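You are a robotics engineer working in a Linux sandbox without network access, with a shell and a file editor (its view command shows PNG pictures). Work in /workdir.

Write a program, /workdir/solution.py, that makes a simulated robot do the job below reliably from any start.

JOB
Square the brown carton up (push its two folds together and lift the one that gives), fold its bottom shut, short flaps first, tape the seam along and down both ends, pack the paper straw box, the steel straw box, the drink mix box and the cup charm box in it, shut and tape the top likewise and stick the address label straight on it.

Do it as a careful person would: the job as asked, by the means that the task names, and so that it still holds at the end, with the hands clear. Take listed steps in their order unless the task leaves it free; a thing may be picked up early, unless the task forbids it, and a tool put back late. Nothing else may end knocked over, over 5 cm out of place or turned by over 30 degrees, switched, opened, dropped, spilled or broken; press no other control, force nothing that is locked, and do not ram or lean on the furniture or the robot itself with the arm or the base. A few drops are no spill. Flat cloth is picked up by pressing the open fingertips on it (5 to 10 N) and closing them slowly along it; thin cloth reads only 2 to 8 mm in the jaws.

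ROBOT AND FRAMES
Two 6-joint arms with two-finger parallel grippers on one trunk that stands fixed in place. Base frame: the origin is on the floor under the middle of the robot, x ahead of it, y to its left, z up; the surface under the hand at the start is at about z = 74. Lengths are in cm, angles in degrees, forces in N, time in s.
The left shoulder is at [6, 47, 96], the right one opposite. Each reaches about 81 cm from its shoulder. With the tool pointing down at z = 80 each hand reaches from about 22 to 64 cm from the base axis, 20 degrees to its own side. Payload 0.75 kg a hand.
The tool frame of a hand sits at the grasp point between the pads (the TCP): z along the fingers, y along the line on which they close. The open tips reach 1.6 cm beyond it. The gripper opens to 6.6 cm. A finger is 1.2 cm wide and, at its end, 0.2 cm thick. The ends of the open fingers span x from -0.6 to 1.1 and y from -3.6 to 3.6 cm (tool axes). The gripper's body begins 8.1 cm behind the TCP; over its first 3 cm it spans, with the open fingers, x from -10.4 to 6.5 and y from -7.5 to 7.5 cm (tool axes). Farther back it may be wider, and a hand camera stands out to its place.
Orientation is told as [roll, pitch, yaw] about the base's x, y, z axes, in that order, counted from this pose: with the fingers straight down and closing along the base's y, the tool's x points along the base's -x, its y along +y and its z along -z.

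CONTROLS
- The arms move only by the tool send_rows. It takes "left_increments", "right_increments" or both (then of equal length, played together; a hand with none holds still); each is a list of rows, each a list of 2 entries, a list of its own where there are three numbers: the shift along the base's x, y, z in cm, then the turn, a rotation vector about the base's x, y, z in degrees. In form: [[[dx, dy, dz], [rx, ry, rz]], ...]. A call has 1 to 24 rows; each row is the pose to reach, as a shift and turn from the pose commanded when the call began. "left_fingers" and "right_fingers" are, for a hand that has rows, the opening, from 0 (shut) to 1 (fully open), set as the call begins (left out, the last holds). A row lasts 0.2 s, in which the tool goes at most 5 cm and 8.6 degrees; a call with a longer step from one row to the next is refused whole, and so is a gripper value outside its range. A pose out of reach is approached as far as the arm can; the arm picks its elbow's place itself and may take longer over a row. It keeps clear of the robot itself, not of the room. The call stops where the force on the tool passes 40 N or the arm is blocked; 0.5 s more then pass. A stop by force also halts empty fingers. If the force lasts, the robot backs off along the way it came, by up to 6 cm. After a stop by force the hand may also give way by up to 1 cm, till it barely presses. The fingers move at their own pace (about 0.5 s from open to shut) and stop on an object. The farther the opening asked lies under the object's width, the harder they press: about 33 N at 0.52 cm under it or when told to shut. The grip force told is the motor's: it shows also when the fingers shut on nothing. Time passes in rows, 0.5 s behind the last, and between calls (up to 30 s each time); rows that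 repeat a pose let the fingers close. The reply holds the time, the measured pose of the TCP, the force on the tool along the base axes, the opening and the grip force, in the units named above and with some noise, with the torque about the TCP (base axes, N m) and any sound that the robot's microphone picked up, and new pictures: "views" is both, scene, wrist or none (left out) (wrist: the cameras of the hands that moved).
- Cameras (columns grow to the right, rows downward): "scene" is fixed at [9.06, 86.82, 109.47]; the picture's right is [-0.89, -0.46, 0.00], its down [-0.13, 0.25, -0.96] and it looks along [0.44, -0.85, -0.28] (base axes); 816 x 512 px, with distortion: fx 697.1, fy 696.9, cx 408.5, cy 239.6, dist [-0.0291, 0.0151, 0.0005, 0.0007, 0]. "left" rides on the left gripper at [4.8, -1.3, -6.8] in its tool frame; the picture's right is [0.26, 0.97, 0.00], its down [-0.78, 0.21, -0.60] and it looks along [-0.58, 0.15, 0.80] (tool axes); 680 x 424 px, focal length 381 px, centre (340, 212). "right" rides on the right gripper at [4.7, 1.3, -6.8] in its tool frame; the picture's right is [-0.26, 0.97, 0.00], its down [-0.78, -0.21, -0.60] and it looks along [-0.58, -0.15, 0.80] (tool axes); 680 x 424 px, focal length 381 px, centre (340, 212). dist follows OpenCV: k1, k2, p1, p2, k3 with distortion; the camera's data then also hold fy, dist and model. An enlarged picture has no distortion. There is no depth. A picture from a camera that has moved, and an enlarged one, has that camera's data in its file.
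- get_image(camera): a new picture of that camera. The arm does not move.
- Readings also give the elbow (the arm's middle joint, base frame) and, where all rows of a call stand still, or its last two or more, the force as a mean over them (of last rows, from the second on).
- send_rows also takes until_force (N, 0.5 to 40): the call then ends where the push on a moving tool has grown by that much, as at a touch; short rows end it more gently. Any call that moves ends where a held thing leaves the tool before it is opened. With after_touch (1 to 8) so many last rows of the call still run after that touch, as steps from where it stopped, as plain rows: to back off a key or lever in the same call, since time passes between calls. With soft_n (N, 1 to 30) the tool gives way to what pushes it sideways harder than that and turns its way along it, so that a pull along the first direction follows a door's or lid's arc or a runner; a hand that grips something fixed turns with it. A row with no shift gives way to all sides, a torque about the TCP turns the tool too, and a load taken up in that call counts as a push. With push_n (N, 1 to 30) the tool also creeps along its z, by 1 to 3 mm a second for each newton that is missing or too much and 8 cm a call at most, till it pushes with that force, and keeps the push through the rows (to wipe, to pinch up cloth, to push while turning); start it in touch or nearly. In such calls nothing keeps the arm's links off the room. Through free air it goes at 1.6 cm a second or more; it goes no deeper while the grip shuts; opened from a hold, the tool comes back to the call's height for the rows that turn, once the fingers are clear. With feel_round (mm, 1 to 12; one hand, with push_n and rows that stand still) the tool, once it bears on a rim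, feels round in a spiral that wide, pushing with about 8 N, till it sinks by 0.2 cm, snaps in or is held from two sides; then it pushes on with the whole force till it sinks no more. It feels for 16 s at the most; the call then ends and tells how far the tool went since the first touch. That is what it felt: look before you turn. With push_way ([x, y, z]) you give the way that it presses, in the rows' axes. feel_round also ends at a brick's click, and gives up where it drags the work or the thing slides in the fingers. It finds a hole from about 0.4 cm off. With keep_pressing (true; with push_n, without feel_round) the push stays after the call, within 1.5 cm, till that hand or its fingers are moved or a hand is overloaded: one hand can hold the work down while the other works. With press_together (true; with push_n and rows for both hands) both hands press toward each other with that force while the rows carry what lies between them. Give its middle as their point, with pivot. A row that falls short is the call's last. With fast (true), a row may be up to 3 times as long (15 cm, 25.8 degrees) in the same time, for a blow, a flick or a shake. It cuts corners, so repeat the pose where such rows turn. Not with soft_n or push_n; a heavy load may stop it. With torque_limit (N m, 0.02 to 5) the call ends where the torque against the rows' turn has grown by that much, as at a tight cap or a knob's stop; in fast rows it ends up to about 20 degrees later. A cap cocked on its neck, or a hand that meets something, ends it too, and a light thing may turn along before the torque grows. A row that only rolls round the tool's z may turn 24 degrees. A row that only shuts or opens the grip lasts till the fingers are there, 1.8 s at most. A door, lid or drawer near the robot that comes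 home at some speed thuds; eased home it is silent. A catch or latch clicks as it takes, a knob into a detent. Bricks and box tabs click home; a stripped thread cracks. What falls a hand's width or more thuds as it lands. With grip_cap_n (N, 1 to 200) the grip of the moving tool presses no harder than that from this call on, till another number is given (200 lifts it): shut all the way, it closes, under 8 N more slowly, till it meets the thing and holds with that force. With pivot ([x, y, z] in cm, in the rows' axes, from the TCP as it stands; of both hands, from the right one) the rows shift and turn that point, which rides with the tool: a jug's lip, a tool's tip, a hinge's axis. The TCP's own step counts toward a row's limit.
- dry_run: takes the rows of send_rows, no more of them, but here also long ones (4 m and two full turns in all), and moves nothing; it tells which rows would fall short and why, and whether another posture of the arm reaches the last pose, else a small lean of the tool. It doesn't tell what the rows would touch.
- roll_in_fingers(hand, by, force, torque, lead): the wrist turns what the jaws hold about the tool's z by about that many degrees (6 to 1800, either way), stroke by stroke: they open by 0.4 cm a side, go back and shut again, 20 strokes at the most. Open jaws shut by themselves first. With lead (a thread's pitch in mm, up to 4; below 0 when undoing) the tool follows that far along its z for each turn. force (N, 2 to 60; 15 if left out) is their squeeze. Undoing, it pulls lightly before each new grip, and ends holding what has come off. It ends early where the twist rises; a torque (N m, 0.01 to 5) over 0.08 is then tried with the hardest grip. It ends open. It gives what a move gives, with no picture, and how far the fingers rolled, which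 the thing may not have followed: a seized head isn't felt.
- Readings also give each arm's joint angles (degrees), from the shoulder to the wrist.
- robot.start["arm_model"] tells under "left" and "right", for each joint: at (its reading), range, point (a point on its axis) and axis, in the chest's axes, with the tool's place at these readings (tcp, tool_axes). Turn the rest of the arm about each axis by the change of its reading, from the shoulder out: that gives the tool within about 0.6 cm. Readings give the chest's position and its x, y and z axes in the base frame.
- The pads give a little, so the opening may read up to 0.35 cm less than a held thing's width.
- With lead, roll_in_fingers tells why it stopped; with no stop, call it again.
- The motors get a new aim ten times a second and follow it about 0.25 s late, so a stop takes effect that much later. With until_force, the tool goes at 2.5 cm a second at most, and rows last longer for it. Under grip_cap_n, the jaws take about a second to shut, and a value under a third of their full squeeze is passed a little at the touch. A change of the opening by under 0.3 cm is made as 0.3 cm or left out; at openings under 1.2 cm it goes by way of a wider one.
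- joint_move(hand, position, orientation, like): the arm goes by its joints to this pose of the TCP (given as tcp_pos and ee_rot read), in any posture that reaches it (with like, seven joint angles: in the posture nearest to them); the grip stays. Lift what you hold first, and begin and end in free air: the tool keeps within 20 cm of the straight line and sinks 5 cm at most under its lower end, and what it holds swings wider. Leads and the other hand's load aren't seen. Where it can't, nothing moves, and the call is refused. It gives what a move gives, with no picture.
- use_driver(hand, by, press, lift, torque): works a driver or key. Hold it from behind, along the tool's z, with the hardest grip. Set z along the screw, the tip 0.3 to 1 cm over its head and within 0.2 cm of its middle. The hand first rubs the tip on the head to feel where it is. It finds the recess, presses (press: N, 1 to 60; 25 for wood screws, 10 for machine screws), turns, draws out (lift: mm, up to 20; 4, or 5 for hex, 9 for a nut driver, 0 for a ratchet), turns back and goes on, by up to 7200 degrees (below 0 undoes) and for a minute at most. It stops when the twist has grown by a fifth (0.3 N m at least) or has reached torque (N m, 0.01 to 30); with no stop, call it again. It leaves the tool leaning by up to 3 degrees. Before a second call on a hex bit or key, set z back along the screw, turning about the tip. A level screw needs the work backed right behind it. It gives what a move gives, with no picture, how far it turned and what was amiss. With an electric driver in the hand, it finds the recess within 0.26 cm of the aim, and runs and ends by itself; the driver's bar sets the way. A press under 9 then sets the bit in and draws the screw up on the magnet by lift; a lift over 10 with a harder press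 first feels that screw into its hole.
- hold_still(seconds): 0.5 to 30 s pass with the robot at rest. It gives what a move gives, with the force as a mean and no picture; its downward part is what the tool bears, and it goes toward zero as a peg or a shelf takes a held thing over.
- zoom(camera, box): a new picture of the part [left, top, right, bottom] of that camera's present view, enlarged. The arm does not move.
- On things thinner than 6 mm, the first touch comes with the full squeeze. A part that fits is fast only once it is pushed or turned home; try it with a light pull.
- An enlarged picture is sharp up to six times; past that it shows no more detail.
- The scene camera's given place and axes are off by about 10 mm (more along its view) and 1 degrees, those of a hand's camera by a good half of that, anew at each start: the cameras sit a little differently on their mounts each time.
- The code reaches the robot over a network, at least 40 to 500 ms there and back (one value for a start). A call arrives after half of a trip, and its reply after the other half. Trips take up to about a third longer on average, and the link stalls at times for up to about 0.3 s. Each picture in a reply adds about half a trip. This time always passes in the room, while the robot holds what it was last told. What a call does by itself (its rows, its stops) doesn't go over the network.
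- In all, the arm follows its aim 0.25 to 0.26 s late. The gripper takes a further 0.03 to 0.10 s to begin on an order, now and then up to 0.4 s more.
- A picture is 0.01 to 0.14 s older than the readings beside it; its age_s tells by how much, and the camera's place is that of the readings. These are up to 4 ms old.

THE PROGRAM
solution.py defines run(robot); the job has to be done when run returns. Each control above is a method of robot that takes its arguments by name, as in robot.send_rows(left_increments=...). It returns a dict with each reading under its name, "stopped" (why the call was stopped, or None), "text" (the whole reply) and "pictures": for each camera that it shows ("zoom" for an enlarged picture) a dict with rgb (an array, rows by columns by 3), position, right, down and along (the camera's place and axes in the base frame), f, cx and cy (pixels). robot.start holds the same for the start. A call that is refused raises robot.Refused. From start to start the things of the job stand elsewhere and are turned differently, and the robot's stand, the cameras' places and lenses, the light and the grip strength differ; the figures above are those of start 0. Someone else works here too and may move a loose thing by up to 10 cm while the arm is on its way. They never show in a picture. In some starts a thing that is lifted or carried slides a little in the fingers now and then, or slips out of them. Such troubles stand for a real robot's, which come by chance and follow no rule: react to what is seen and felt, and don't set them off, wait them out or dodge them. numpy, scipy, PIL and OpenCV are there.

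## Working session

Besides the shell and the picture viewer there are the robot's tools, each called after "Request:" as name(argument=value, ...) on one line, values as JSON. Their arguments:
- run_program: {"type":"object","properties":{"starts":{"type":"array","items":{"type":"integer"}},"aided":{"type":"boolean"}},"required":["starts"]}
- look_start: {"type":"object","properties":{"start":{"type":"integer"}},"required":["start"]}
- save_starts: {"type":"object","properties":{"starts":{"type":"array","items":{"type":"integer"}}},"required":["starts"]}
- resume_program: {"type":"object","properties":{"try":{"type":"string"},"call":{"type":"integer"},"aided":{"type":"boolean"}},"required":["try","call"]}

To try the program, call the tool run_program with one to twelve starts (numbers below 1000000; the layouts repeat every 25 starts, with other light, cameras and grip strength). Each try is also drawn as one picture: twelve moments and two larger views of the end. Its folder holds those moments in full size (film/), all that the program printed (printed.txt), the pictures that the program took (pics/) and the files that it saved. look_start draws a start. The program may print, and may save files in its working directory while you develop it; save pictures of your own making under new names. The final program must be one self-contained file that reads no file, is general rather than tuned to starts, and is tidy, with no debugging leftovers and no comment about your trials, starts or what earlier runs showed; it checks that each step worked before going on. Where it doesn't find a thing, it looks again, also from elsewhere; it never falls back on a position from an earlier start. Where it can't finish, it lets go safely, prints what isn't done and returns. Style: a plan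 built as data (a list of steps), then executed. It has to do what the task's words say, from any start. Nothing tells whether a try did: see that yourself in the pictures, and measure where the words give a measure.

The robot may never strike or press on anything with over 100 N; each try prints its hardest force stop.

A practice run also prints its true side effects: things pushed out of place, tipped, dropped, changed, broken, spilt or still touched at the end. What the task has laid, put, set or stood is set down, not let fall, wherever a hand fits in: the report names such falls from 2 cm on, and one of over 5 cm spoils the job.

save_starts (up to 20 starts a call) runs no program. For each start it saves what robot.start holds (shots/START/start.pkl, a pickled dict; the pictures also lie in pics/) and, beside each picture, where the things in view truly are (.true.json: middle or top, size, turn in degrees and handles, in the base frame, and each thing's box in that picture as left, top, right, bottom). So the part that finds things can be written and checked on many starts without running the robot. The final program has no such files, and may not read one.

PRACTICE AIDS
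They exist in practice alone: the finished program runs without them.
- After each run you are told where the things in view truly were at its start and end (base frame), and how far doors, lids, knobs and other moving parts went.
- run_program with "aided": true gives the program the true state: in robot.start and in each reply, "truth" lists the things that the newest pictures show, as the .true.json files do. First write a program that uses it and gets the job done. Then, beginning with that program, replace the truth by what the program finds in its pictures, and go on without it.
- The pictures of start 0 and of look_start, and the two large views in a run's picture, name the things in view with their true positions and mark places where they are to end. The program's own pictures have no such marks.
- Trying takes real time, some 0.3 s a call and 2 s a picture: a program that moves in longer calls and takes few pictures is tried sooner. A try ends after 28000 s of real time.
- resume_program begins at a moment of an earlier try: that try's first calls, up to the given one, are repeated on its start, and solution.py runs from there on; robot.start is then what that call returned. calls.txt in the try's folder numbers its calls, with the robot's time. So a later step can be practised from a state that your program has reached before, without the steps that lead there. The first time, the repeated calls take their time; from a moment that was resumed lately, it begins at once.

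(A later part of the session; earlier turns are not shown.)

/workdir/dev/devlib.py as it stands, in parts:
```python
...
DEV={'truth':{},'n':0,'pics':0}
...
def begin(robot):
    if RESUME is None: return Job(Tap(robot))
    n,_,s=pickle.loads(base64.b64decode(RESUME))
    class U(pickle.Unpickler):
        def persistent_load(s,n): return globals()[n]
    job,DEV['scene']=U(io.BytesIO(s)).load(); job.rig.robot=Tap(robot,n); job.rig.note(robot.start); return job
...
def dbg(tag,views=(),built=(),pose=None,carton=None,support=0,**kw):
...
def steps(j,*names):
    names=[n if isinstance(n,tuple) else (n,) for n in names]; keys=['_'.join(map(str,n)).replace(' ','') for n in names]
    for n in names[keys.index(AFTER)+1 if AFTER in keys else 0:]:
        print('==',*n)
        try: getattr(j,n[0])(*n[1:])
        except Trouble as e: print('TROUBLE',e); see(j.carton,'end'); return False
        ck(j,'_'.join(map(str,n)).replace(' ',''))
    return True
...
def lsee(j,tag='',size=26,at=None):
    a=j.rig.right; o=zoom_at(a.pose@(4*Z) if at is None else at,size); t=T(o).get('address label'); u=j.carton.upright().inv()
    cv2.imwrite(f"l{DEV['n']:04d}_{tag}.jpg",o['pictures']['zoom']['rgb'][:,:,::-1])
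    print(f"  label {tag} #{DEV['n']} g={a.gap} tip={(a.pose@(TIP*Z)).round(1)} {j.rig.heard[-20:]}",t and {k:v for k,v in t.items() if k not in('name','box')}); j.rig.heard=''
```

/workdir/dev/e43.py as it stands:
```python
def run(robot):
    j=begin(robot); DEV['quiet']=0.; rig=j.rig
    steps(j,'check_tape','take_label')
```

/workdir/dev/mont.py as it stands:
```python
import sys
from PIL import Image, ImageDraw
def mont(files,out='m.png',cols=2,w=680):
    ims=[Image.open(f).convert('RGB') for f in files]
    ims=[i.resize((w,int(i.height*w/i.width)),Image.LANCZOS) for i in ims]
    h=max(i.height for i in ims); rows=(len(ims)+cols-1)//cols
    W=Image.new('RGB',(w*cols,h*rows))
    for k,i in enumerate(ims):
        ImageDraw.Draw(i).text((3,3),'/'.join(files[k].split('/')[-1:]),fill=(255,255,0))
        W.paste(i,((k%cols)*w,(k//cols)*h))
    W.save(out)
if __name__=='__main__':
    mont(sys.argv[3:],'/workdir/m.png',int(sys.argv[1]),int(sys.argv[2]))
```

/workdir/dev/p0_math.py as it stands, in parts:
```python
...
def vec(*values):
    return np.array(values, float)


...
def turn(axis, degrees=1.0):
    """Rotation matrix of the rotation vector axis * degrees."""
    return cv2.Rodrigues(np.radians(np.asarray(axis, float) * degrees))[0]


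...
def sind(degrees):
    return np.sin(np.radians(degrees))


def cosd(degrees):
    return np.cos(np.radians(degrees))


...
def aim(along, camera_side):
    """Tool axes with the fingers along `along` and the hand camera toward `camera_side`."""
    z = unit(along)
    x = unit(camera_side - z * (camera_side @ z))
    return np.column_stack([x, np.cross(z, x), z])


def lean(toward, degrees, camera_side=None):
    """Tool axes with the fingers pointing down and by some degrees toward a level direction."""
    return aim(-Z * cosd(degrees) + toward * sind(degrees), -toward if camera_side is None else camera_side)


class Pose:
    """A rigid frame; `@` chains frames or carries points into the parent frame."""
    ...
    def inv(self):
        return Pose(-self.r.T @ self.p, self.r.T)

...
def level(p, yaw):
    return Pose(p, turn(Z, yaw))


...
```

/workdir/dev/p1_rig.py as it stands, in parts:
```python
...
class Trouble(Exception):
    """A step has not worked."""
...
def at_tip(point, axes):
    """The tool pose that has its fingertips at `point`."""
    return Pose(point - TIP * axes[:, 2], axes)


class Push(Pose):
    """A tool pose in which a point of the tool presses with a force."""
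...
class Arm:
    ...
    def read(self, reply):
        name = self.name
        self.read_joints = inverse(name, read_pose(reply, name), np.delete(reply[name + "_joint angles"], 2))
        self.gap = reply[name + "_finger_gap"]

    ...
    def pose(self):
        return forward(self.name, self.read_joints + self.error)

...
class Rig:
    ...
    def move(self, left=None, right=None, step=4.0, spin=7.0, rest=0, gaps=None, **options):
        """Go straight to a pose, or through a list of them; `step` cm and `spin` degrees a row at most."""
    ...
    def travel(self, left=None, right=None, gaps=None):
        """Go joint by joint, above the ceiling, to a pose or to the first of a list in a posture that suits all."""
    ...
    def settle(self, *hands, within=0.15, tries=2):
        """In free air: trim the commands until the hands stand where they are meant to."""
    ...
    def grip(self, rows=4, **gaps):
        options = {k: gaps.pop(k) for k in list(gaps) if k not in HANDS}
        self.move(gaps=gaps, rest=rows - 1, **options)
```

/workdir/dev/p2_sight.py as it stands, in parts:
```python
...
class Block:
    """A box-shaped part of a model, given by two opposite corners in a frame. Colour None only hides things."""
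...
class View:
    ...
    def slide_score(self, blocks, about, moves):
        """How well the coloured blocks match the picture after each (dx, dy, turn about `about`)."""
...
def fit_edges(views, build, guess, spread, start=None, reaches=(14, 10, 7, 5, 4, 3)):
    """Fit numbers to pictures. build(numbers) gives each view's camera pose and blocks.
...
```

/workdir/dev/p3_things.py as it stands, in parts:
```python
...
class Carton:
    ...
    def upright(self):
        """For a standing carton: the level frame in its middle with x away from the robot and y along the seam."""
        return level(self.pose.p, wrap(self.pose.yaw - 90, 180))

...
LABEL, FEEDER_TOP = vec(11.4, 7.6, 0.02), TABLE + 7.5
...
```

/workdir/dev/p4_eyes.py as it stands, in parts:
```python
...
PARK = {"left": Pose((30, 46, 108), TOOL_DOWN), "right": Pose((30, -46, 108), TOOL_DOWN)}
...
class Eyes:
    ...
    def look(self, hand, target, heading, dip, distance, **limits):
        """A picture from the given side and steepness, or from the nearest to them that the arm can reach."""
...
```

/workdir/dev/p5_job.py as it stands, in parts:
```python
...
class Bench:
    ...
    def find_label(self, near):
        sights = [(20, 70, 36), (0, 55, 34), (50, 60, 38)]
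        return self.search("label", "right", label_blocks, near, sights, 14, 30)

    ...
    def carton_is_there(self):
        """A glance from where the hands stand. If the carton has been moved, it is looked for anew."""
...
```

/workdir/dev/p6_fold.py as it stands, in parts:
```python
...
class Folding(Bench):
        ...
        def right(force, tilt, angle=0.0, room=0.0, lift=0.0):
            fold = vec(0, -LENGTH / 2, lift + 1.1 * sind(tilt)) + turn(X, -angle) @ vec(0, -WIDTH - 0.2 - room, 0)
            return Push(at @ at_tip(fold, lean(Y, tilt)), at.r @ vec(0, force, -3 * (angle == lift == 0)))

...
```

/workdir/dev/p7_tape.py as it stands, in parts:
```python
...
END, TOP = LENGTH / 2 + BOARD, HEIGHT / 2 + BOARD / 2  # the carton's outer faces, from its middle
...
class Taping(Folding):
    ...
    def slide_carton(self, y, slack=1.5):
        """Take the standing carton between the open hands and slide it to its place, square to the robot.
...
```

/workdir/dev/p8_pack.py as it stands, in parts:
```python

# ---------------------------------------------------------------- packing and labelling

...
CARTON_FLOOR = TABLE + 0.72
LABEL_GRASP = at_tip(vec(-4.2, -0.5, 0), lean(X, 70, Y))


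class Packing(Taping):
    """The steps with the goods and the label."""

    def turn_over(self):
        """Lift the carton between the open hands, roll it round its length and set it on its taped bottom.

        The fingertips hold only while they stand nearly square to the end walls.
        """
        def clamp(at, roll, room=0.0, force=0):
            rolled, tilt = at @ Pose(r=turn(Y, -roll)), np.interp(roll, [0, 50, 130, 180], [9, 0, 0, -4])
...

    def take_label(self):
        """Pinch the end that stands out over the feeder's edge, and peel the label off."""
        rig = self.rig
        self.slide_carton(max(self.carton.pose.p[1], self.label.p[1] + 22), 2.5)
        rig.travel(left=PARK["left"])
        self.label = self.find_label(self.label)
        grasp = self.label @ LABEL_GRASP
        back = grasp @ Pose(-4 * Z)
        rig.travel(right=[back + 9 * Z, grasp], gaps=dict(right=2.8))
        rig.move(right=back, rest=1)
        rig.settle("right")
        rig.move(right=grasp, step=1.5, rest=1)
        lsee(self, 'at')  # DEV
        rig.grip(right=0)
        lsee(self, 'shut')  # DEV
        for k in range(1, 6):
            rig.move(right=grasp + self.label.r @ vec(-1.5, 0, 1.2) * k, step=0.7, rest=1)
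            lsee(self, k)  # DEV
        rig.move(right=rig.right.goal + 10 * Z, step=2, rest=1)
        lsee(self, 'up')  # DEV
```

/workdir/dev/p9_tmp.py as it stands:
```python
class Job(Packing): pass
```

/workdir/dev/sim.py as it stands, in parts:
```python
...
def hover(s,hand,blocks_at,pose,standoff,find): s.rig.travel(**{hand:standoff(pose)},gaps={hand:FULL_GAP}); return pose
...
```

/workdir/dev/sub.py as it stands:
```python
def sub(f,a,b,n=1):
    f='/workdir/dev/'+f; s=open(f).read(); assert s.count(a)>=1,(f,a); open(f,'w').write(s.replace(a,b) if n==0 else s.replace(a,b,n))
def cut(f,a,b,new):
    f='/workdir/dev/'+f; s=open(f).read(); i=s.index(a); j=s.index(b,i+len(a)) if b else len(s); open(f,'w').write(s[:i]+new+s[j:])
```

```bash
cd /workdir && cat dev/p7_tape.py
```

```text
# ---------------------------------------------------------------- taping

END, TOP = LENGTH / 2 + BOARD, HEIGHT / 2 + BOARD / 2  # the carton's outer faces, from its middle
GUN_GRASP = Pose((-7.7, -1.75, -0.3), aim(-Z, -X))
PAD = vec(0.55, 0, 0.8)  # the point of the tool about which a held thing swings
# The roller's way: y and z on the carton, the face's normal, the gun's slant, the force and the room left.
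LEFT_LEG = [(END, 0.2, 0, 10, 0, 1), (END, 0.2, 0, 10, 0, 0.4), (END, 0.2, 0, 9, 7), (END, 0.2, 0, 9, 7), (END, 2.3, 0, 10, 7),
            (END, 4.4, 0, 12, 7), (END, 4.6, 0, 13, 0, 0.8), (END, TOP, 50, 15, 0, 1.2), (10, TOP, 90, 17, 0, 0.7),
            (10, TOP, 90, 17, 10), (10, TOP, 90, 17, 10), (7, TOP, 90, 22, 10), (4, TOP, 90, 25, 10), (0, TOP, 90, 30, 10)]
MIDWAY = [(-1, TOP, 90, 40, 0, 1), (-1, TOP, 90, 40, 0, 0.5), (-1, TOP, 90, 40, 10), (-1, TOP, 90, 40, 10)]
RIGHT_LEG = [(-4, TOP, 90, 38, 10), (-7, TOP, 90, 40, 10), (-10.4, TOP, 90, 40, 10), (-10.4, TOP, 90, 40, 0, 1),
             (-END, TOP, 135, 48, 0, 2.2), (-END, 2.7, 180, 52, 0, 2.3), (-END, 3, 180, 54, 0, 0.8), (-END, 3.3, 180, 54, 7),
             (-END, 3.3, 180, 54, 7), (-END, 1.2, 180, 54, 7), (-END, -0.8, 180, 54, 7)]


def gun_hold(numbers):
    """The tool's pose in the gun's frame: a place, and turns about the gun's x, y (the swing in the fingers) and z."""
    return Pose(numbers[:3], turn(numbers[3:] * vec(1, 0, 1)) @ turn(Y, -numbers[4]) @ GUN_GRASP.r)


def fit_hold(views, tool, carton):
    """How the gun hangs in the fingers, with each picture aligned on the carton, and how well they bear that out."""
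    def gun(numbers):
        return hanging_gun_blocks(tool @ gun_hold(numbers[:6]).inv())

    def build(numbers):
        blocks = gun(numbers) + carton.blocks()
        return [(Camera(view.camera.pose + shift, view.camera.focus, view.camera.centre), blocks)
                for view, shift in zip(views, numbers[6:].reshape(-1, 3))]

    def overlap(numbers):
        return sum(view.slide_score(gun(numbers), tool.p, np.zeros((1, 3)))[0] for view in views)

    rough = max((vec(along, -1.6, -0.9, 0, swing, 0) for along in (-9, -11, -13) for swing in range(78, 140, 3)), key=overlap)
    shifts = np.ones(3 * len(views))
    numbers, _, support = fit_edges(views, build, vec(*rough, *0 * shifts), vec(1.5, 0.25, 0.6, 2, 5, 1.2, *0.4 * shifts))
    dbg('hold', numbers=numbers.round(1), support=support, views=views, built=build(numbers), score=round(overlap(numbers), 2))  # DEV
    return gun_hold(numbers[:6]), overlap(numbers) / len(views)


def gun_on(roller, slant):
    """The hanging gun with its roller at a point, the handle slanting toward the robot's right."""
    axes = turn(X, slant) @ np.column_stack([-Z, Y, X])
    return Pose(roller - axes @ GUN_ROLLER, axes)


def shows_tape(view, at, y, z, normal):
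    """Whether the seam is more strongly coloured at (y, z) on the carton than the card on both sides of it."""
    points = at @ vec(*[(x, y, z) for x in (-5, -1.1, 1.1, 5)])
    pixels = view.camera.project(points)[None]
    strength = sample(cv2.blur((view.chroma * np.exp(-1j * np.radians(COLOURS["tape"][0]))).real.astype(np.float32), (5, 5)), pixels)[0]
    facing = unit(view.camera.pose.p - points[1]) @ at.r @ normal > 0.25
    if facing: print(f'{strength[1:3].min():.2f}/{strength[[0, 3]].max():.2f}', end=' ')  # DEV
    return facing and strength[1:3].min() > max(0.3, 1.3 * strength[[0, 3]].max())


class Taping(Folding):
    """The steps with the tape gun."""

    def slide_carton(self, y, slack=1.5):
        """Take the standing carton between the open hands and slide it to its place, square to the robot.

        Only fingertips that stand square to a wall have a hold on it, so the hand with more room lies level.
        """
        def clamp(at, room, force=0, lift=0):
            return {hand: Push(at @ at_tip(vec(0, side * (END + room), 3 + lift), lean(-side * Y, 85 if hand == flat and not lift else 45)),
                               -side * force * at.r[:, 1]) for hand, side in SIDE.items()}

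        rig, goal = self.rig, self.work_place(y, self.carton.pose.p[2] - TABLE, np.eye(3))
        for attempt in range(4):
            if np.all(goal.gap(self.carton.upright()) < vec(slack, 4)):
                return
            if attempt == 3:
                raise Trouble("the carton does not slide into place")
            flat = "left" if max(y, self.carton.pose.p[1]) < self.nearest_goods() - 27 else "right"
            self.approach(lambda: clamp(self.carton.upright(), 4, lift=11), dict(left=FULL_GAP, right=FULL_GAP))
            at = self.carton.upright()
            rig.move(**clamp(at, 2), rest=1)
            rig.settle(*HANDS)
            rig.move(**clamp(at, 0), step=1)
            rig.move(**clamp(at, 0, 16), rest=1)
            rig.move(**clamp(goal, 0, 16), step=1.2, spin=2.5, rest=2)
            rig.move(**clamp(goal, 0), rest=1)
            rig.move(**clamp(goal, 2.5), step=1.5)
            rig.move(**clamp(goal, 4, lift=11))
            self.set_carton(self.carton.moved(goal @ at.inv() @ self.carton.pose))
            self.find_carton()

    def take_gun(self):
        """Raise the handle round the nose, so that the gun swings in the fingers till it hangs like a pen."""
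        rig = self.rig
        self.gun = self.hover("right", gun_blocks, self.gun, lambda gun: gun @ GUN_GRASP + 15 * Z, self.find_gun)
        self.gun_home = self.gun_home or self.gun
        grasp, nose, across = self.gun @ GUN_GRASP, self.gun @ GUN_NOSE, self.gun.r[:, 1]
        rig.move(right=grasp + 4.5 * Z, rest=1, gaps=dict(right=5))
        rig.settle("right")
        rig.move(right=grasp, step=2, rest=1)
        rig.grip(right=0)
        if not 1.6 < rig.right.gap < 2.8:
            raise Trouble("the gun's handle is not between the fingers")
        rig.move(right=[Pose(grasp.turned(turn(across, angle), nose).p, grasp.r) for angle in (15, 30, 45, 55)], step=1.5, rest=1)
        rig.right.load = (10 * Z, GUN_WEIGHT)
        high = rig.right.goal + 13 * Z - 10 * self.gun.r[:, 0]
        rig.move(right=[high, high.turned(turn(across, -40), high.p)], step=2, spin=4, rest=3)
        self.hold = gun_hold(vec(-9, -1.6, -0.9, 0, 110, 0))

    def put_gun(self):
        """Stand the nose where it lay and lower the handle round it, so that the gun swings back in the fingers."""
        def tilted(angle):
            return home.turned(turn(home.r[:, 1], angle), home @ GUN_NOSE) + 0.5 * sind(angle) * Z

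        def lowered(angle):
            axes = first.toward(home @ GUN_GRASP, 1 - angle / 72).r
            return Pose(tilted(angle) @ (self.hold @ PAD) - axes @ PAD, axes)

        rig, home = self.rig, self.gun_home
        first = tilted(72) @ self.hold
        rig.move(right=[first + max(12, rig.right.goal.p[2] - first.p[2]) * Z, first + 4 * Z], step=3, spin=5, rest=1)
        rig.settle("right")
        rig.move(right=first, step=1, rest=1)
        gsee(self, 'nose')  # DEV
        rig.right.load = None
        rig.move(right=[lowered(angle) for angle in range(64, -1, -8)], step=1.2, spin=4, rest=2)
        gsee(self, 'laid')  # DEV
        self.hold = None
        rig.grip(right=5)
        rig.move(right=rig.right.goal + 14 * Z)
        self.gun = self.find_gun(home)
        if np.any(home.gap(self.gun) > vec(3.5, 20)):
            raise Trouble("the gun is not back in its place")

    def rolling(self, at, y, z, normal, slant, force=0, room=0):
        """The tool's goal for the roller on the carton at (y, z), whose face there looks `normal` degrees from left to up."""
        away = vec(0, cosd(normal), sind(normal))
        gun = at @ gun_on(vec(0, y, z) + (ROLLER_RADIUS + room) * away, slant)
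        tool, push = gun @ self.hold, -force * at.r @ away
        twist = (np.cross(push, gun @ GUN_ROLLER - tool.p) + np.cross(GUN_WEIGHT * Z, gun @ GUN_ROLL - tool.p)) @ at.r[:, 0] / 100
        flex = np.sign(twist) * np.interp(abs(twist), [0.3, 0.8, 1.5], [0, 5.5, 6.3])
        return Push(tool.turned(turn(at.r[:, 0], -flex), tool.p), push, self.hold.inv() @ GUN_ROLLER)

    def sight_gun(self, clearance):
        """Hold the gun over the seam and see from the left how it hangs."""
        rig, at = self.rig, self.carton.upright()
        over = self.rolling(at, -3, TOP, 90, 35, room=clearance)
        rig.move(right=[rig.right.goal + max(0, over.p[2] + 2 - rig.right.goal.p[2]) * Z, over], step=3, spin=5, rest=2)
        views = []
        for heading, dip in [(-65, 30), (-88, 26), (-110, 28), (-80, 45), (-100, 40)]:
            views.append(self.eyes.look("left", at @ vec(0, -4, TOP + clearance + 3), heading, dip, 38, rolls=(-20, 0, 20, 160, 180, 200)))
            if len(views) > 2:
                hold, match = fit_hold(views, rig.right.pose, self.carton)
                if match > 0.2:
                    self.hold = hold
                    gsee(self, 'sighted')  # DEV
                    return
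        raise Trouble("the gun is not seen in the hand")

    def stroke(self, at, points):
        """Roll through points on the carton, making up at each for the soft arm's straying and for the face's true depth."""
        arm, strayed, depth = self.rig.right, 0.0, 0.0
        for y, z, normal, slant, force, *room in points:
            goal = self.rolling(at, y, z, normal, slant, force, *room)
            inward, depth = -at.r @ vec(0, cosd(normal), sind(normal)), depth if force else 0.0
            self.rig.move(right=Push(goal - strayed * at.r[:, 0] + depth * inward, goal.force, goal.point), step=0.7, spin=2.5, rest=1)
            miss = arm.pose @ goal.point - goal @ goal.point
            strayed = np.clip(strayed + 0.8 * miss @ at.r[:, 0], -2, 2)
            depth = np.clip(depth + 0.8 * (miss @ inward - depth), -1.5, 2) if force else 0.0
            gsee(self, f"{(round(y,1),round(z,1),force)} d={depth:.1f} {self.rig.heard[6:]}"); self.rig.heard = ''  # DEV

    def tear_off(self, at):
        """Draw the gun up from the right end until the tape parts at the blade."""
        self.rig.move(right=[self.rolling(at, -END, -0.8, 180, 52, room=2.5), self.rolling(at, -END, TOP + 4, 180, 40, room=5),
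                             self.rolling(at, -END, TOP + 8, 180, 35, room=5)], step=1.2, spin=4, rest=1)
        print('  heard', self.rig.heard); self.rig.heard = ''  # DEV

    def tack_seam(self, end):
        """With the long flaps held down, tape the right half of the seam, which keeps them shut."""
        def holder(height):
            return at @ at_tip(vec(0, 6.5, TOP + height), lean(-Y, 41))

        rig, at = self.rig, self.carton.upright()
        self.sight_gun(8)
        rig.move(right=self.rolling(at, -7, TOP, 90, 42, room=8), spin=5)
        rig.travel(left=[holder(8.5), holder(0)])
        rig.settle("left")
        rig.move(left=[holder(0.3), Push(holder(0.3), -13 * Z)], step=1.2, rest=1)
        rig.move(right=self.rolling(at, -1, TOP, 90, 40, room=2.5), step=2)
        self.stroke(at, MIDWAY + RIGHT_LEG)
        self.tear_off(at)
        rig.move(left=[holder(0.3), holder(8.5)], step=1.5)
        flaps = [(wall, end) for wall in LONG]
        self.set_carton(self.carton.bent({(wall, end): 90 for wall in WALLS}))
        self.find_carton(flaps, ["left"])
        if min(self.carton.flaps[flap] for flap in flaps) < 78:
            raise Trouble("the tape does not hold the flaps")

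    def tape_seam(self, end):
        """One strip up the left end, along the seam and down the right end, with the carton held beside the seam."""
        def holder(height):
            return at @ at_tip(vec(-5.5, 5, TOP + height), lean(turn(Z, -25) @ X, 47) @ turn(Z, 30))

        rig, at = self.rig, self.carton.upright()
        self.sight_gun(4)
        rig.move(right=self.rolling(at, -7, TOP, 90, 42, room=6), spin=5)
        rig.travel(left=[holder(5), holder(0)], gaps=dict(left=0))
        rig.settle("left")
        rig.move(left=[holder(0.7), Push(holder(0.7), -23 * Z)], step=1, rest=1)
        rig.move(right=[self.rolling(at, END, TOP, 90, 20, room=3), self.rolling(at, END, TOP, 0, 13, room=2.5),
                        self.rolling(at, END, 0.5, 0, 10, room=2)], step=2, spin=4)
        self.stroke(at, LEFT_LEG + RIGHT_LEG)
        self.tear_off(at)
        rig.move(left=[holder(0.7), holder(6)], step=1.5)

    def check_tape(self):
        """Look along the seam from both ends: it has to show the tape's colour all the way and down both walls."""
        self.find_carton()
        at = self.carton.upright()
        spots = [(y, TOP, Z) for y in range(-10, 11, 2)] + [(side * END, z, side * Y) for side in (-1, 1) for z in (4, 3, 2)]
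        for heading, dip in [(90, 42), (65, 32), (110, 55)]:
            for hand in HANDS:
                view = self.eyes.look(hand, at @ (3 * Z), -SIDE[hand] * heading, dip, 37)
                spots = [spot for spot in spots if not shows_tape(view, at, *spot)]
                print('  bare', hand, [(round(y), round(z)) for y, z, _ in spots]); view and cv2.imwrite(f"t{DEV['n']}.png", view.rgb[:, :, ::-1])  # DEV
            if not spots:
                return
        raise Trouble("the tape does not cover the seam and both ends")
```

```bash
cd /workdir && ls; ls shots/0 shots/0/pics; ls -t *.png | head -20
```

```text
__pycache__
a.txt
b.txt
dev
m.png
pics
runs
shots
solution.py
start0
tab.py
shots/0:
pics
start.pkl

shots/0/pics:
000_left.json
000_left.png
000_left.true.json
000_right.json
000_right.png
000_right.true.json
000_scene.json
000_scene.png
000_scene.true.json
m.png
```

View /workdir/start0/pics/000_scene.png

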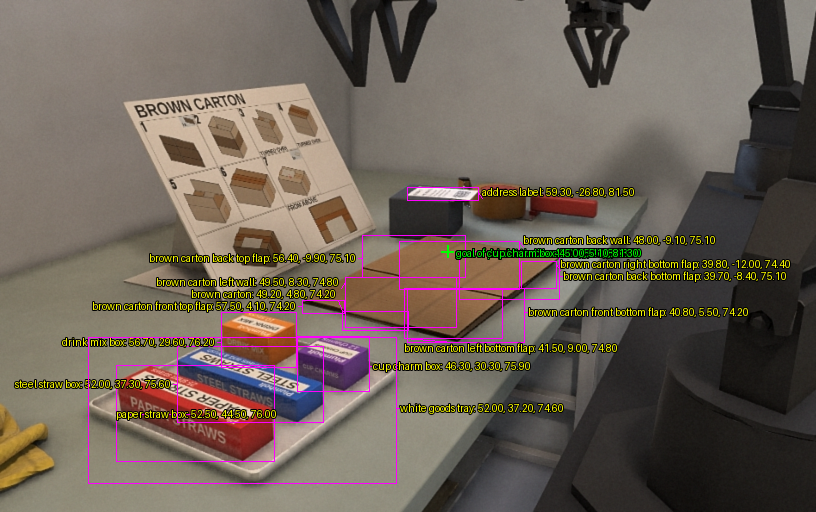

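```bash
cd /workdir && ls runs | head -8; for d in runs/001* runs/002* runs/003*; do echo $d; ls $d $d/pics | head -40; done
```

```text
002_start1
004_start0
005_start0
006_start0
007_start0
008_start0
009_start0
010_start3
runs/001*
runs/002_start1
runs/002_start1:
pics

runs/002_start1/pics:
000_left.json
000_left.png
000_right.json
000_right.png
000_scene.json
000_scene.png
runs/003*ls: cannot access 'runs/001*': No such file or directory
ls: cannot access 'runs/001*/pics': No such file or directory
ls: cannot access 'runs/003*': No such file or directory
ls: cannot access 'runs/003*/pics': No such file or directory
```

```bash
cd /workdir && ls pics | head; ls runs/004_start0 runs/004_start0/pics; ls runs/005_start0/pics
```

```text
runs/004_start0:
calls.txt
film
film.png
pics
printed.txt
solution.py

runs/004_start0/pics:
000_left.json
000_left.png
000_right.json
000_right.png
000_scene.json
000_scene.png
001_zoom.json
001_zoom.png
002_zoom.json
002_zoom.png
003_left.json
003_left.png
003_right.json
003_right.png
003_scene.json
003_scene.png
004_left.json
004_left.png
004_right.json
004_right.png
005_left.json
005_left.png
005_right.json
005_right.png
006_right.json
006_right.png
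009_right.json
009_right.png
010_right.json
010_right.png
000_left.json
000_left.png
000_right.json
000_right.png
000_scene.json
000_scene.png
001_left.json
001_left.png
001_right.json
001_right.png
001_scene.json
001_scene.png
002_zoom.json
002_zoom.png
003_left.json
003_left.png
003_scene.json
003_scene.png
004_zoom.json
004_zoom.png
006_right.json
006_right.png
007_zoom.json
007_zoom.png
008_right.json
008_right.png
010_zoom.json
010_zoom.png
011_right.json
011_right.png
012_zoom.json
012_zoom.png
015_right.json
015_right.png
016_zoom.json
016_zoom.png
```

```bash
cd /workdir && python3 dev/mont.py 2 816 runs/004_start0/pics/001_zoom.png runs/004_start0/pics/002_zoom.png runs/004_start0/pics/005_left.png runs/004_start0/pics/004_left.png
```

```text
(no output)
```

View /workdir/m.png

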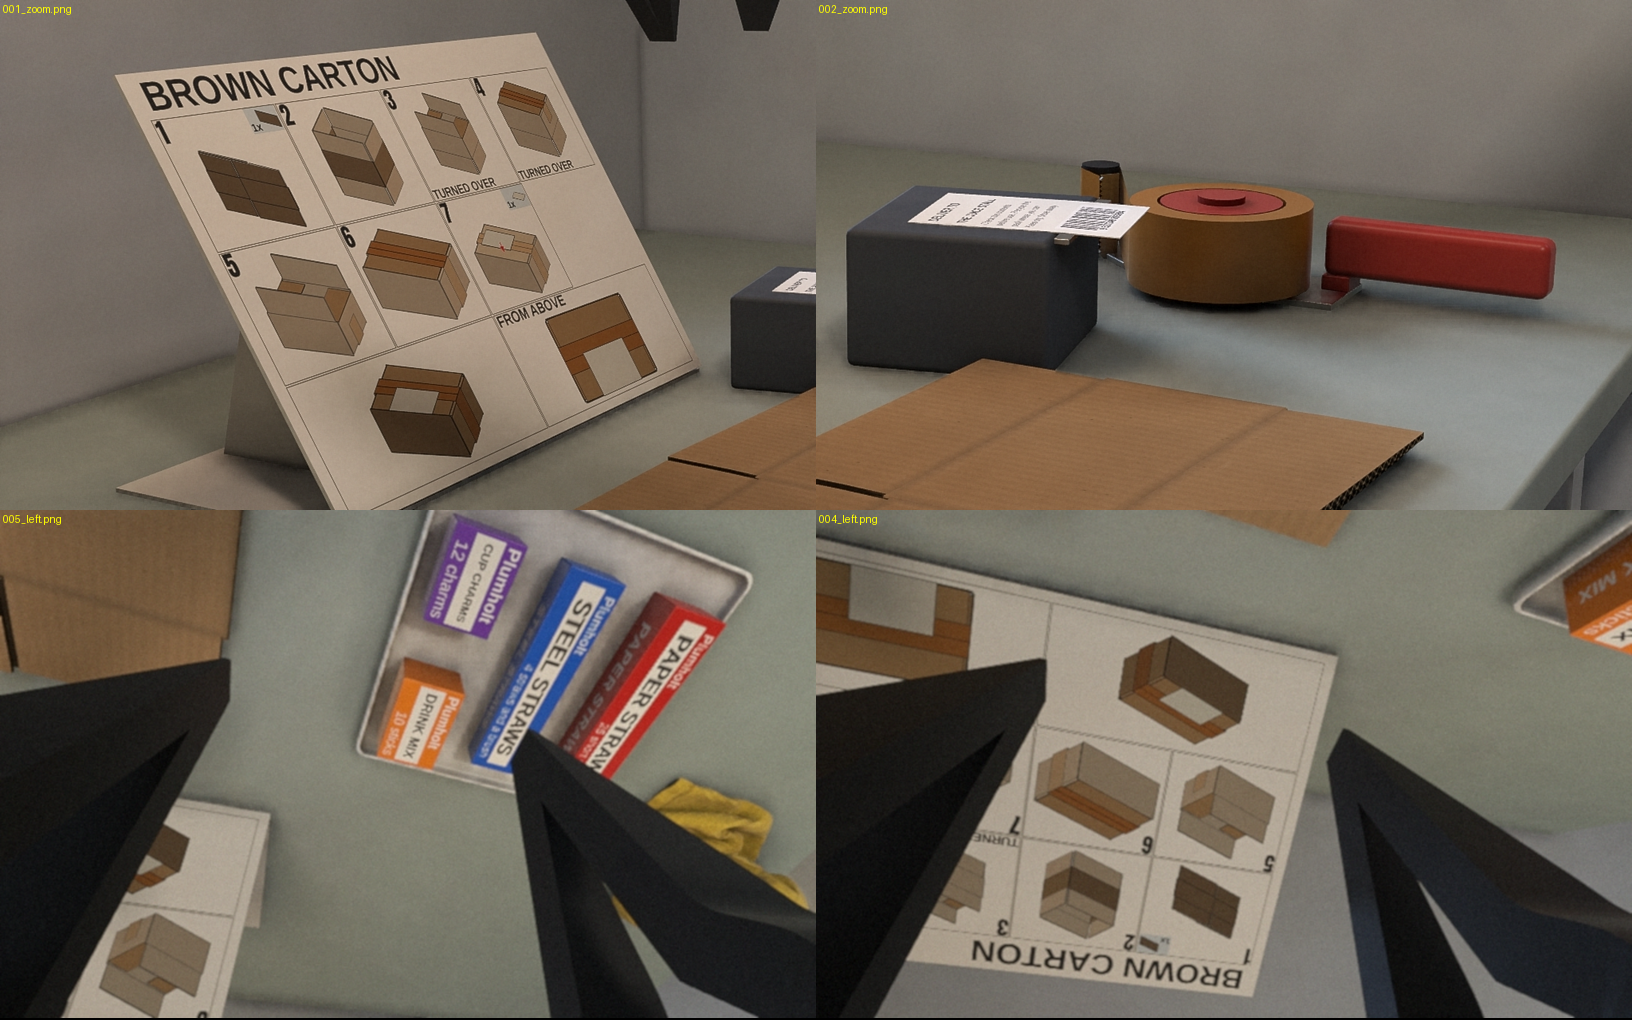

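```bash
cd /workdir && python3 - <<'E'
exec(open('/workdir/dev/sub.py').read())
s=open('dev/p8_pack.py').read()
s=s[:s.index('\n    def take_label')]
s=s.replace('LABEL_GRASP = at_tip(vec(-4.2, -0.5, 0), lean(X, 70, Y))\n','').replace('packing and labelling','packing').replace('The steps with the goods and the label.','The steps that fill the carton.')
open('dev/p8_pack.py','w').write(s)
open('dev/p8z_label.py','w').write('''

# ---------------------------------------------------------------- labelling

LABEL_BITE, LABEL_DIP = 1.5, 20  # how far the fingers reach over the label's end, and how steeply
LABEL_HOLD = at_tip(-0.5 * Y, aim(X, Y))  # the tool in the frame of the pinched end: x along the label, z out of its face
LABEL_FREE = LABEL[0] - LABEL_BITE


def pinched(label, rise=0.0):
    """The frame of the pinched end, when the label's other end lies in place and this one is raised by an angle."""
    return label @ Pose(LABEL[0] / 2 * X + LABEL_FREE * vec(-cosd(rise), 0, sind(rise)), turn(Y, LABEL_DIP))


def hanging_label_blocks(end, droop):
    """The label hangs from its pinched end, which the upper finger partly hides."""
    half, stiff = LABEL[1] / 2, LABEL[0] / 4 - LABEL_BITE
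    return [Block(end @ Pose(stiff * X, turn(Y, droop)), (0, -half, -0.02), (LABEL_FREE - stiff, half, 0), "white"),
            Block(end, (-LABEL_BITE, -half, -0.02), (stiff, half, 0), "white"), Block(end, (-8, -2, 0), (0.3, 1.5, 1.5), None)]


class Labelling(Packing):
    """The steps with the address label."""

    def label_place(self):
        """As on the instruction card: along the seam, in the middle of one half of the top."""
        return self.carton.upright() @ level((-2.9, 0, TOP), 90)

    def take_label(self):
        """Pinch the end that stands out over the feeder's edge, and peel the label off."""
        def grasp(label):
            return pinched(label) @ LABEL_HOLD

        def standoffs(label):
            return [grasp(label) + label.r @ vec(-5, 5, 9), grasp(label)]

        rig = self.rig
        self.slide_carton(max(self.carton.pose.p[1], self.label.p[1] + 22), 2.5)
        rig.travel(left=PARK["left"])
        label = self.label = self.hover("right", label_blocks, self.find_label(self.label), standoffs, self.find_label)
        rig.move(right=[grasp(label) + label.r @ vec(-5, 0, 9), grasp(label) @ Pose(-4 * Z)], rest=1, gaps=dict(right=2.8))
        rig.settle("right")
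        rig.move(right=grasp(label), step=1.5, rest=1)
        rig.grip(right=0)
        rig.move(right=[grasp(label) + label.r @ vec(*way) for way in ((-1.5, 0, 1.8), (-2.5, 0, 7), (-3, 0, 13))], step=0.9)
        self.sight_label()

    def sight_label(self):
        """Hold the label over its place and see from the left how it hangs."""
        def build(numbers):
            blocks = hanging_label_blocks(end @ level((*numbers[:2], 0), numbers[2]), numbers[3])
            return [(view.camera, blocks) for view in views]

        def overlap(numbers):
            return sum(view.slide_score(build(numbers)[0][1], end.p, np.zeros((1, 3)))[0] for view in views)

        rig, views = self.rig, []
        rig.move(right=pinched(self.label_place()) @ LABEL_HOLD + 10 * Z, step=2, spin=4, rest=2)
        end = rig.right.pose @ LABEL_HOLD.inv()
        for sight in [(-70, 52, 36), (-105, 50, 36), (-50, 62, 36), (-90, 40, 36)]:
            views.append(self.eyes.look("left", end @ (5 * X), *sight))
            if len(views) > 1:
                rough = max((vec(0, 0, yaw, droop) for yaw in range(-24, 25, 6) for droop in (8, 18, 28)), key=overlap)
                numbers, _, support = fit_edges(views, build, rough, vec(0.7, 0.7, 5, 8))
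                dbg('held', numbers=numbers.round(1), support=support, views=views, built=build(numbers))  # DEV
                if support > 0.5:
                    self.hold, self.droop = level((*numbers[:2], 0), numbers[2]).inv() @ LABEL_HOLD, numbers[3]
                    return
        raise Trouble("the label is not seen in the hand")

    def dab(self, label, along, across=0.0, force=9):
        """The left fingertips' way down onto a spot of the label."""
        tips = label @ at_tip(vec(along, across, 0.2), lean(-X, 15))
        return [tips + 1.8 * Z, tips, Push(tips, -force * Z), Push(tips, -force * Z)]

    def stick_label(self):
        """Set the free end down, lay the label back from there, and hold it down while the fingers slide off its glue."""
        rig = self.rig
        self.carton_is_there()
        label, first = self.label_place(), LABEL_DIP + 0.87 * self.droop
        rig.move(right=[pinched(label, first) @ self.hold + lift * Z for lift in (4, 1.5)], step=1.5, rest=2)
        rig.settle("right")
        lsee(self, 'over', at=label.p)  # DEV
        for rise in (first, 25, 15, 5):  # TMP
            rig.move(right=pinched(label, rise) @ self.hold, step=0.5, rest=1)
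            lsee(self, round(rise), at=label.p)  # DEV
        rig.travel(left=self.dab(label, 4.2)[0] + 5 * Z, gaps=dict(left=3.5))
        rig.move(left=self.dab(label, 4.2)[0], rest=1)
        rig.settle("left")
        rig.move(left=self.dab(label, 4.2) + self.dab(label, 4.2)[:1] + self.dab(label, 1.2), step=1, rest=1)
        lsee(self, 'held', at=label.p)  # DEV
        rig.move(right=rig.right.goal + 0.4 * Z, gaps=dict(right=1.2), rest=3)
        lsee(self, 'open', at=label.p)  # DEV
        for back in (1, 1, 1, 2):  # TMP
            rig.move(right=rig.right.goal - back * label.r[:, 0], step=0.4, rest=1)
            lsee(self, 'back', at=label.p)  # DEV
        rig.move(right=rig.right.goal + label.r @ vec(-5, 0, 8), left=self.dab(label, 1.2)[0], step=2)
        lsee(self, 'off', at=label.p)  # DEV
''')
open('dev/p9_tmp.py','w').write('class Job(Labelling): pass\n')
open('dev/e43.py','w').write('''def run(robot):
    j=begin(robot); DEV['quiet']=0.; rig=j.rig
    steps(j,'check_tape','take_label','stick_label')
''')
E
cat dev/b.sh; cat dev/s2.py; ls dev/p[0-9]*.py; dev/b.sh dev/e43.py 099_start6 check_tape
```

```text
#!/bin/bash
# usage: b.sh exp.py [try ckname]
cd /workdir
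cat $(ls dev/p[0-9]*.py) dev/devlib.py > solution.py
if [ -n "$2" ]; then python3 - <<P >> solution.py
import base64,pickle,sys
d=open('runs/$2/ck_$3.pkl','rb').read(); print('RESUME=%r; AFTER="$3"'%base64.b64encode(d)); print('resume $2 call',pickle.loads(d)[0],file=sys.stderr)
P
fi
cat dev/$1 >> solution.py; python3 -m py_compile solution.py; date
# usage: s2.py beta 'plan as python' layouts...
exec(open('/workdir/dev/sim.py').read())
import io,contextlib
HOOK['beta']=float(sys.argv[1]); HOOK['carton']=not __import__('os').environ.get('NC')
B,Tp='bottom','top'
def stand(j,y=-5,bottom=(42,86,42,86)):
    j.set_carton(Carton(j.work_place(y,11.8,np.column_stack([Y,X,-Z])),90).bent({(w,B):a for w,a in zip(WALLS,bottom)}))
def filled(j,y=-5,top=(42,86,42,86)):
    j.set_carton(Carton(j.work_place(y,5.0,np.column_stack([Y,-X,Z])),90).bent({**{(w,B):90 for w in WALLS},**{(w,Tp):a for w,a in zip(WALLS,top)}}))
def taped(j): stand(j,-18,(90,90,90,90))
def opened(j,top=(0,0,0,0)): filled(j,np.clip(j.nearest_goods()-18,-2,0)-1,top)
def sense(j,s):
    global ROLL_SENSE; ROLL_SENSE=s
def shut(j): filled(j,-18,(90,90,90,90)); j.goods={}
Job.shut=shut
def empty(j): j.goods={}
Job.empty=empty; Job.taped=taped; Job.opened=opened; Job.sense=sense; Job.stand=stand; Job.filled=filled
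for s in map(int,sys.argv[3:]):
    b=io.StringIO()
    with contextlib.redirect_stdout(b): dry(s,eval(sys.argv[2]),lim=1.2)
    print(''.join(l for l in b.getvalue().splitlines(True) if not l.startswith(('span','  heard','  bare','  gap'))),end='')
dev/p0_math.py
dev/p1_rig.py
dev/p2_sight.py
dev/p3_things.py
dev/p4_eyes.py
dev/p5_job.py
dev/p6_fold.py
dev/p7_tape.py
dev/p8_pack.py
dev/p8z_label.py
dev/p9_tmp.py
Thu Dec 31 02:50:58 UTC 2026resume 099_start6 call 825
cat: dev/dev/e43.py: No such file or directory
```

```bash
cd /workdir && dev/b.sh e43.py 099_start6 check_tape; cat dev/sim.py
```

```text
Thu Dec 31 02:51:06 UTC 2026
# kinematic dry run of the steps on all layouts: reach, joint margins, clashes with the fixed things
import sys,json,pickle
exec(open('/workdir/dev/clash.py').read())
np.set_printoptions(precision=1, suppress=True, linewidth=200)
def layout(s):
    t={}
    for f in glob.glob(f'/workdir/shots/{s}/**/*.true.json',recursive=True):
        d=json.load(open(f)); d=d if isinstance(d,list) else d.get('things',d)
        for o in d: t[o['name']]=o
    return t
class Fake:
    def __init__(s,start): s.start=start
def dbg(*a,**k): pass
def ck(*a): pass
ROWS=[]; HOOK={}
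def play(s,paths,gaps=None,**o):
    for h,g in (gaps or {}).items(): s.arms[h].gap=max(g,2.17 if HOOK['step'].startswith('take_gun') else 4.2 if HOOK['step'].startswith('pack') else .3)
    for row in zip(*paths.values()):
        for h,g in zip(paths,row):
            a=s.arms[h]; old=a.joints; a.sent=a.command_for(g); a.read_joints=a.joints.copy(); a.jump=np.abs(a.joints-old).max()
        ROWS.append((HOOK['step'],J.carton,{h:(a.goal,a.joints,a.gap,getattr(a,'jump',0),h in paths) for h,a in s.arms.items()},HOOK.get('look'),getattr(J,'hold',None)))
def flip(s,arm,joints):
    goal=s.lifted(arm,forward(arm.name,joints),5); arm.joints=inverse(arm.name,goal,joints); arm.read_joints=arm.joints.copy(); arm.goal=goal; HOOK['flips'].append(HOOK['step']+':'+arm.name[0])
Rig.play=play; Rig.flip_wrist=flip; Rig.settle=lambda s,*a,**k:None; Eyes.shoot=lambda s,h:None
def find_carton(s,loose=(),hands=HANDS):
    for h in hands: s.eyes.look(h,s.carton.pose.p,-SIDE[h]*55,52,48)
    s.set_carton(s.carton)
def hover(s,hand,blocks_at,pose,standoff,find): s.rig.travel(**{hand:standoff(pose)},gaps={hand:FULL_GAP}); return pose
Bench.hover=hover
Bench.find_gun=lambda s,p:p
Packing.check_packed=lambda s,n,near:s.eyes.look('left',near.p,-90,80,32)
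def shows_tape(*a): return True
def lsee(*a,**k): pass
Bench.find_label=lambda s,p:p
def gsee(*a,**k): pass
def see(*a,**k): pass
def fit_hold(views,tool,carton): return gun_hold(vec(-9.2,-1.6,-.9,0,HOOK.get('beta',112),0)),1
Bench.find_carton=find_carton; Bench.carton_is_there=lambda s,*h:True
def dry(s,plan,only=None,lim=.8,patch=None):
    global J
    t=layout(s); f=glob.glob(f'/workdir/shots/{s}/start.pkl')[0]; J=j=Job(Fake(pickle.load(open(f,'rb')))); ROWS.clear(); HOOK.update(flips=[],step='park')
    c=t['brown carton']; F=level([*c['centre'][:2],TABLE],c['yaw']+90); j.set_carton(flat_carton(F@Pose((0,-7,0))))
    l=t['address label']; j.label=level(l['centre'],l['yaw']+90); j.gun=j.gun_home=level((*(j.label.p[:2]+(-9,-17)),76.9),0)
    j.goods={k:level(t[k]['centre'],t[k]['yaw']) for k in GOODS}
    fixed=[Box('feeder',j.label,[-3.35,-5.9,-7.5],[8.65,5.9,0]),Box('label',j.label,[-5.7,-3.8,-.1],[5.7,3.8,0]),Box('trunk',Pose(),[-10,-40,60],[12.5,40,90.5]),Box('wall',j.label*0 if 0 else Pose((0,j.label.p[1]-50,0)),[-20,-20,60],[90,0,160]),Box('card',Pose(),[70,-25,74],[80,25,100])]
    goods=[Box(k.split()[0],p,-GOODS[k][0]/2,GOODS[k][0]/2) for k,p in j.goods.items()]; gun=gun_boxes(j.gun); tr=t.get('white goods tray') or dict(centre=[*t['steel straw box']['centre'][:2],74.6],yaw=t['steel straw box']['yaw'],size=[22,22,1.2]); goods.append(Box('tray',level(tr['centre'],tr['yaw']),-np.array(tr['size'])/2,np.array(tr['size'])/2))
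    j.rig.travel(**PARK)
    if patch: patch(j)
    for n in plan:
        n=n if isinstance(n,tuple) else (n,); HOOK['step']='_'.join(map(str,n)).replace(' ','')
        try: getattr(j,n[0])(*n[1:])
        except Trouble as e: print(s,n,'TROUBLE',e)
    worst={}; WHEN={}; FIRST={}
    for k,(step,carton,arms,look,hold) in enumerate(ROWS):
        if only and not re.search(only,step): continue
        def note(key,v):
            if v<worst.get((step,key),99): worst[step,key]=v; WHEN[step,key]=k-FIRST.setdefault(step,k)
        FIRST.setdefault(step,k)
        B={}
        for h,(g,q,gap,jump,moved) in arms.items():
            if moved:
                m=joint_margin(q); sp=60.6-span(h,g)
                if m<4: note(h[0]+'.joint%d'%(1+np.argmin(np.minimum(q-JOINT_LOW,JOINT_HIGH-q))),m)
                if sp<1: note(h[0]+'.reach',sp)
                if jump>25: note(h[0]+'.jump',-jump)
            if k%3==0:
                B[h]=hand_boxes(h,g,gap)
                if h=='right' and hold is not None: B[h]+=gun_boxes(g@hold.inv())
        if k%3: continue
        body=[b for b in B['left']+B['right'] if not any(w in b.name for w in ('tip','finger','roller','blade'))]
        for A,Bs in ((body,carton_boxes(carton) if HOOK.get('carton') else []),(B['left'],fixed+(goods if j.goods else goods[-1:])+B['right']),(B['right'],fixed+(gun if hold is None else [])),([b for b in B['left']+B['right'] if 'tip' not in b.name and 'finger' not in b.name],TABLEBOX)):
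            for a in A:
                for b in Bs:
                    if np.linalg.norm(a.P.p-b.P.p)-np.linalg.norm(a.h)-np.linalg.norm(b.h)<lim and not ('upper' in a.name and b.name=='trunk'):
                        d=dist(a,b)
                        if d<lim: note(a.name+'/'+b.name,d)
    out={}
    for (step,key),v in worst.items(): out.setdefault(step,[]).append((v,f'{key}:{v:.1f}@{WHEN[step,key]}'))
    print(s,'rows',len(ROWS),'flips',HOOK['flips'],*[f"\n    {k}: {' '.join(x[1] for x in sorted(v)[:6])}" for k,v in out.items()])resume 099_start6 call 825
```

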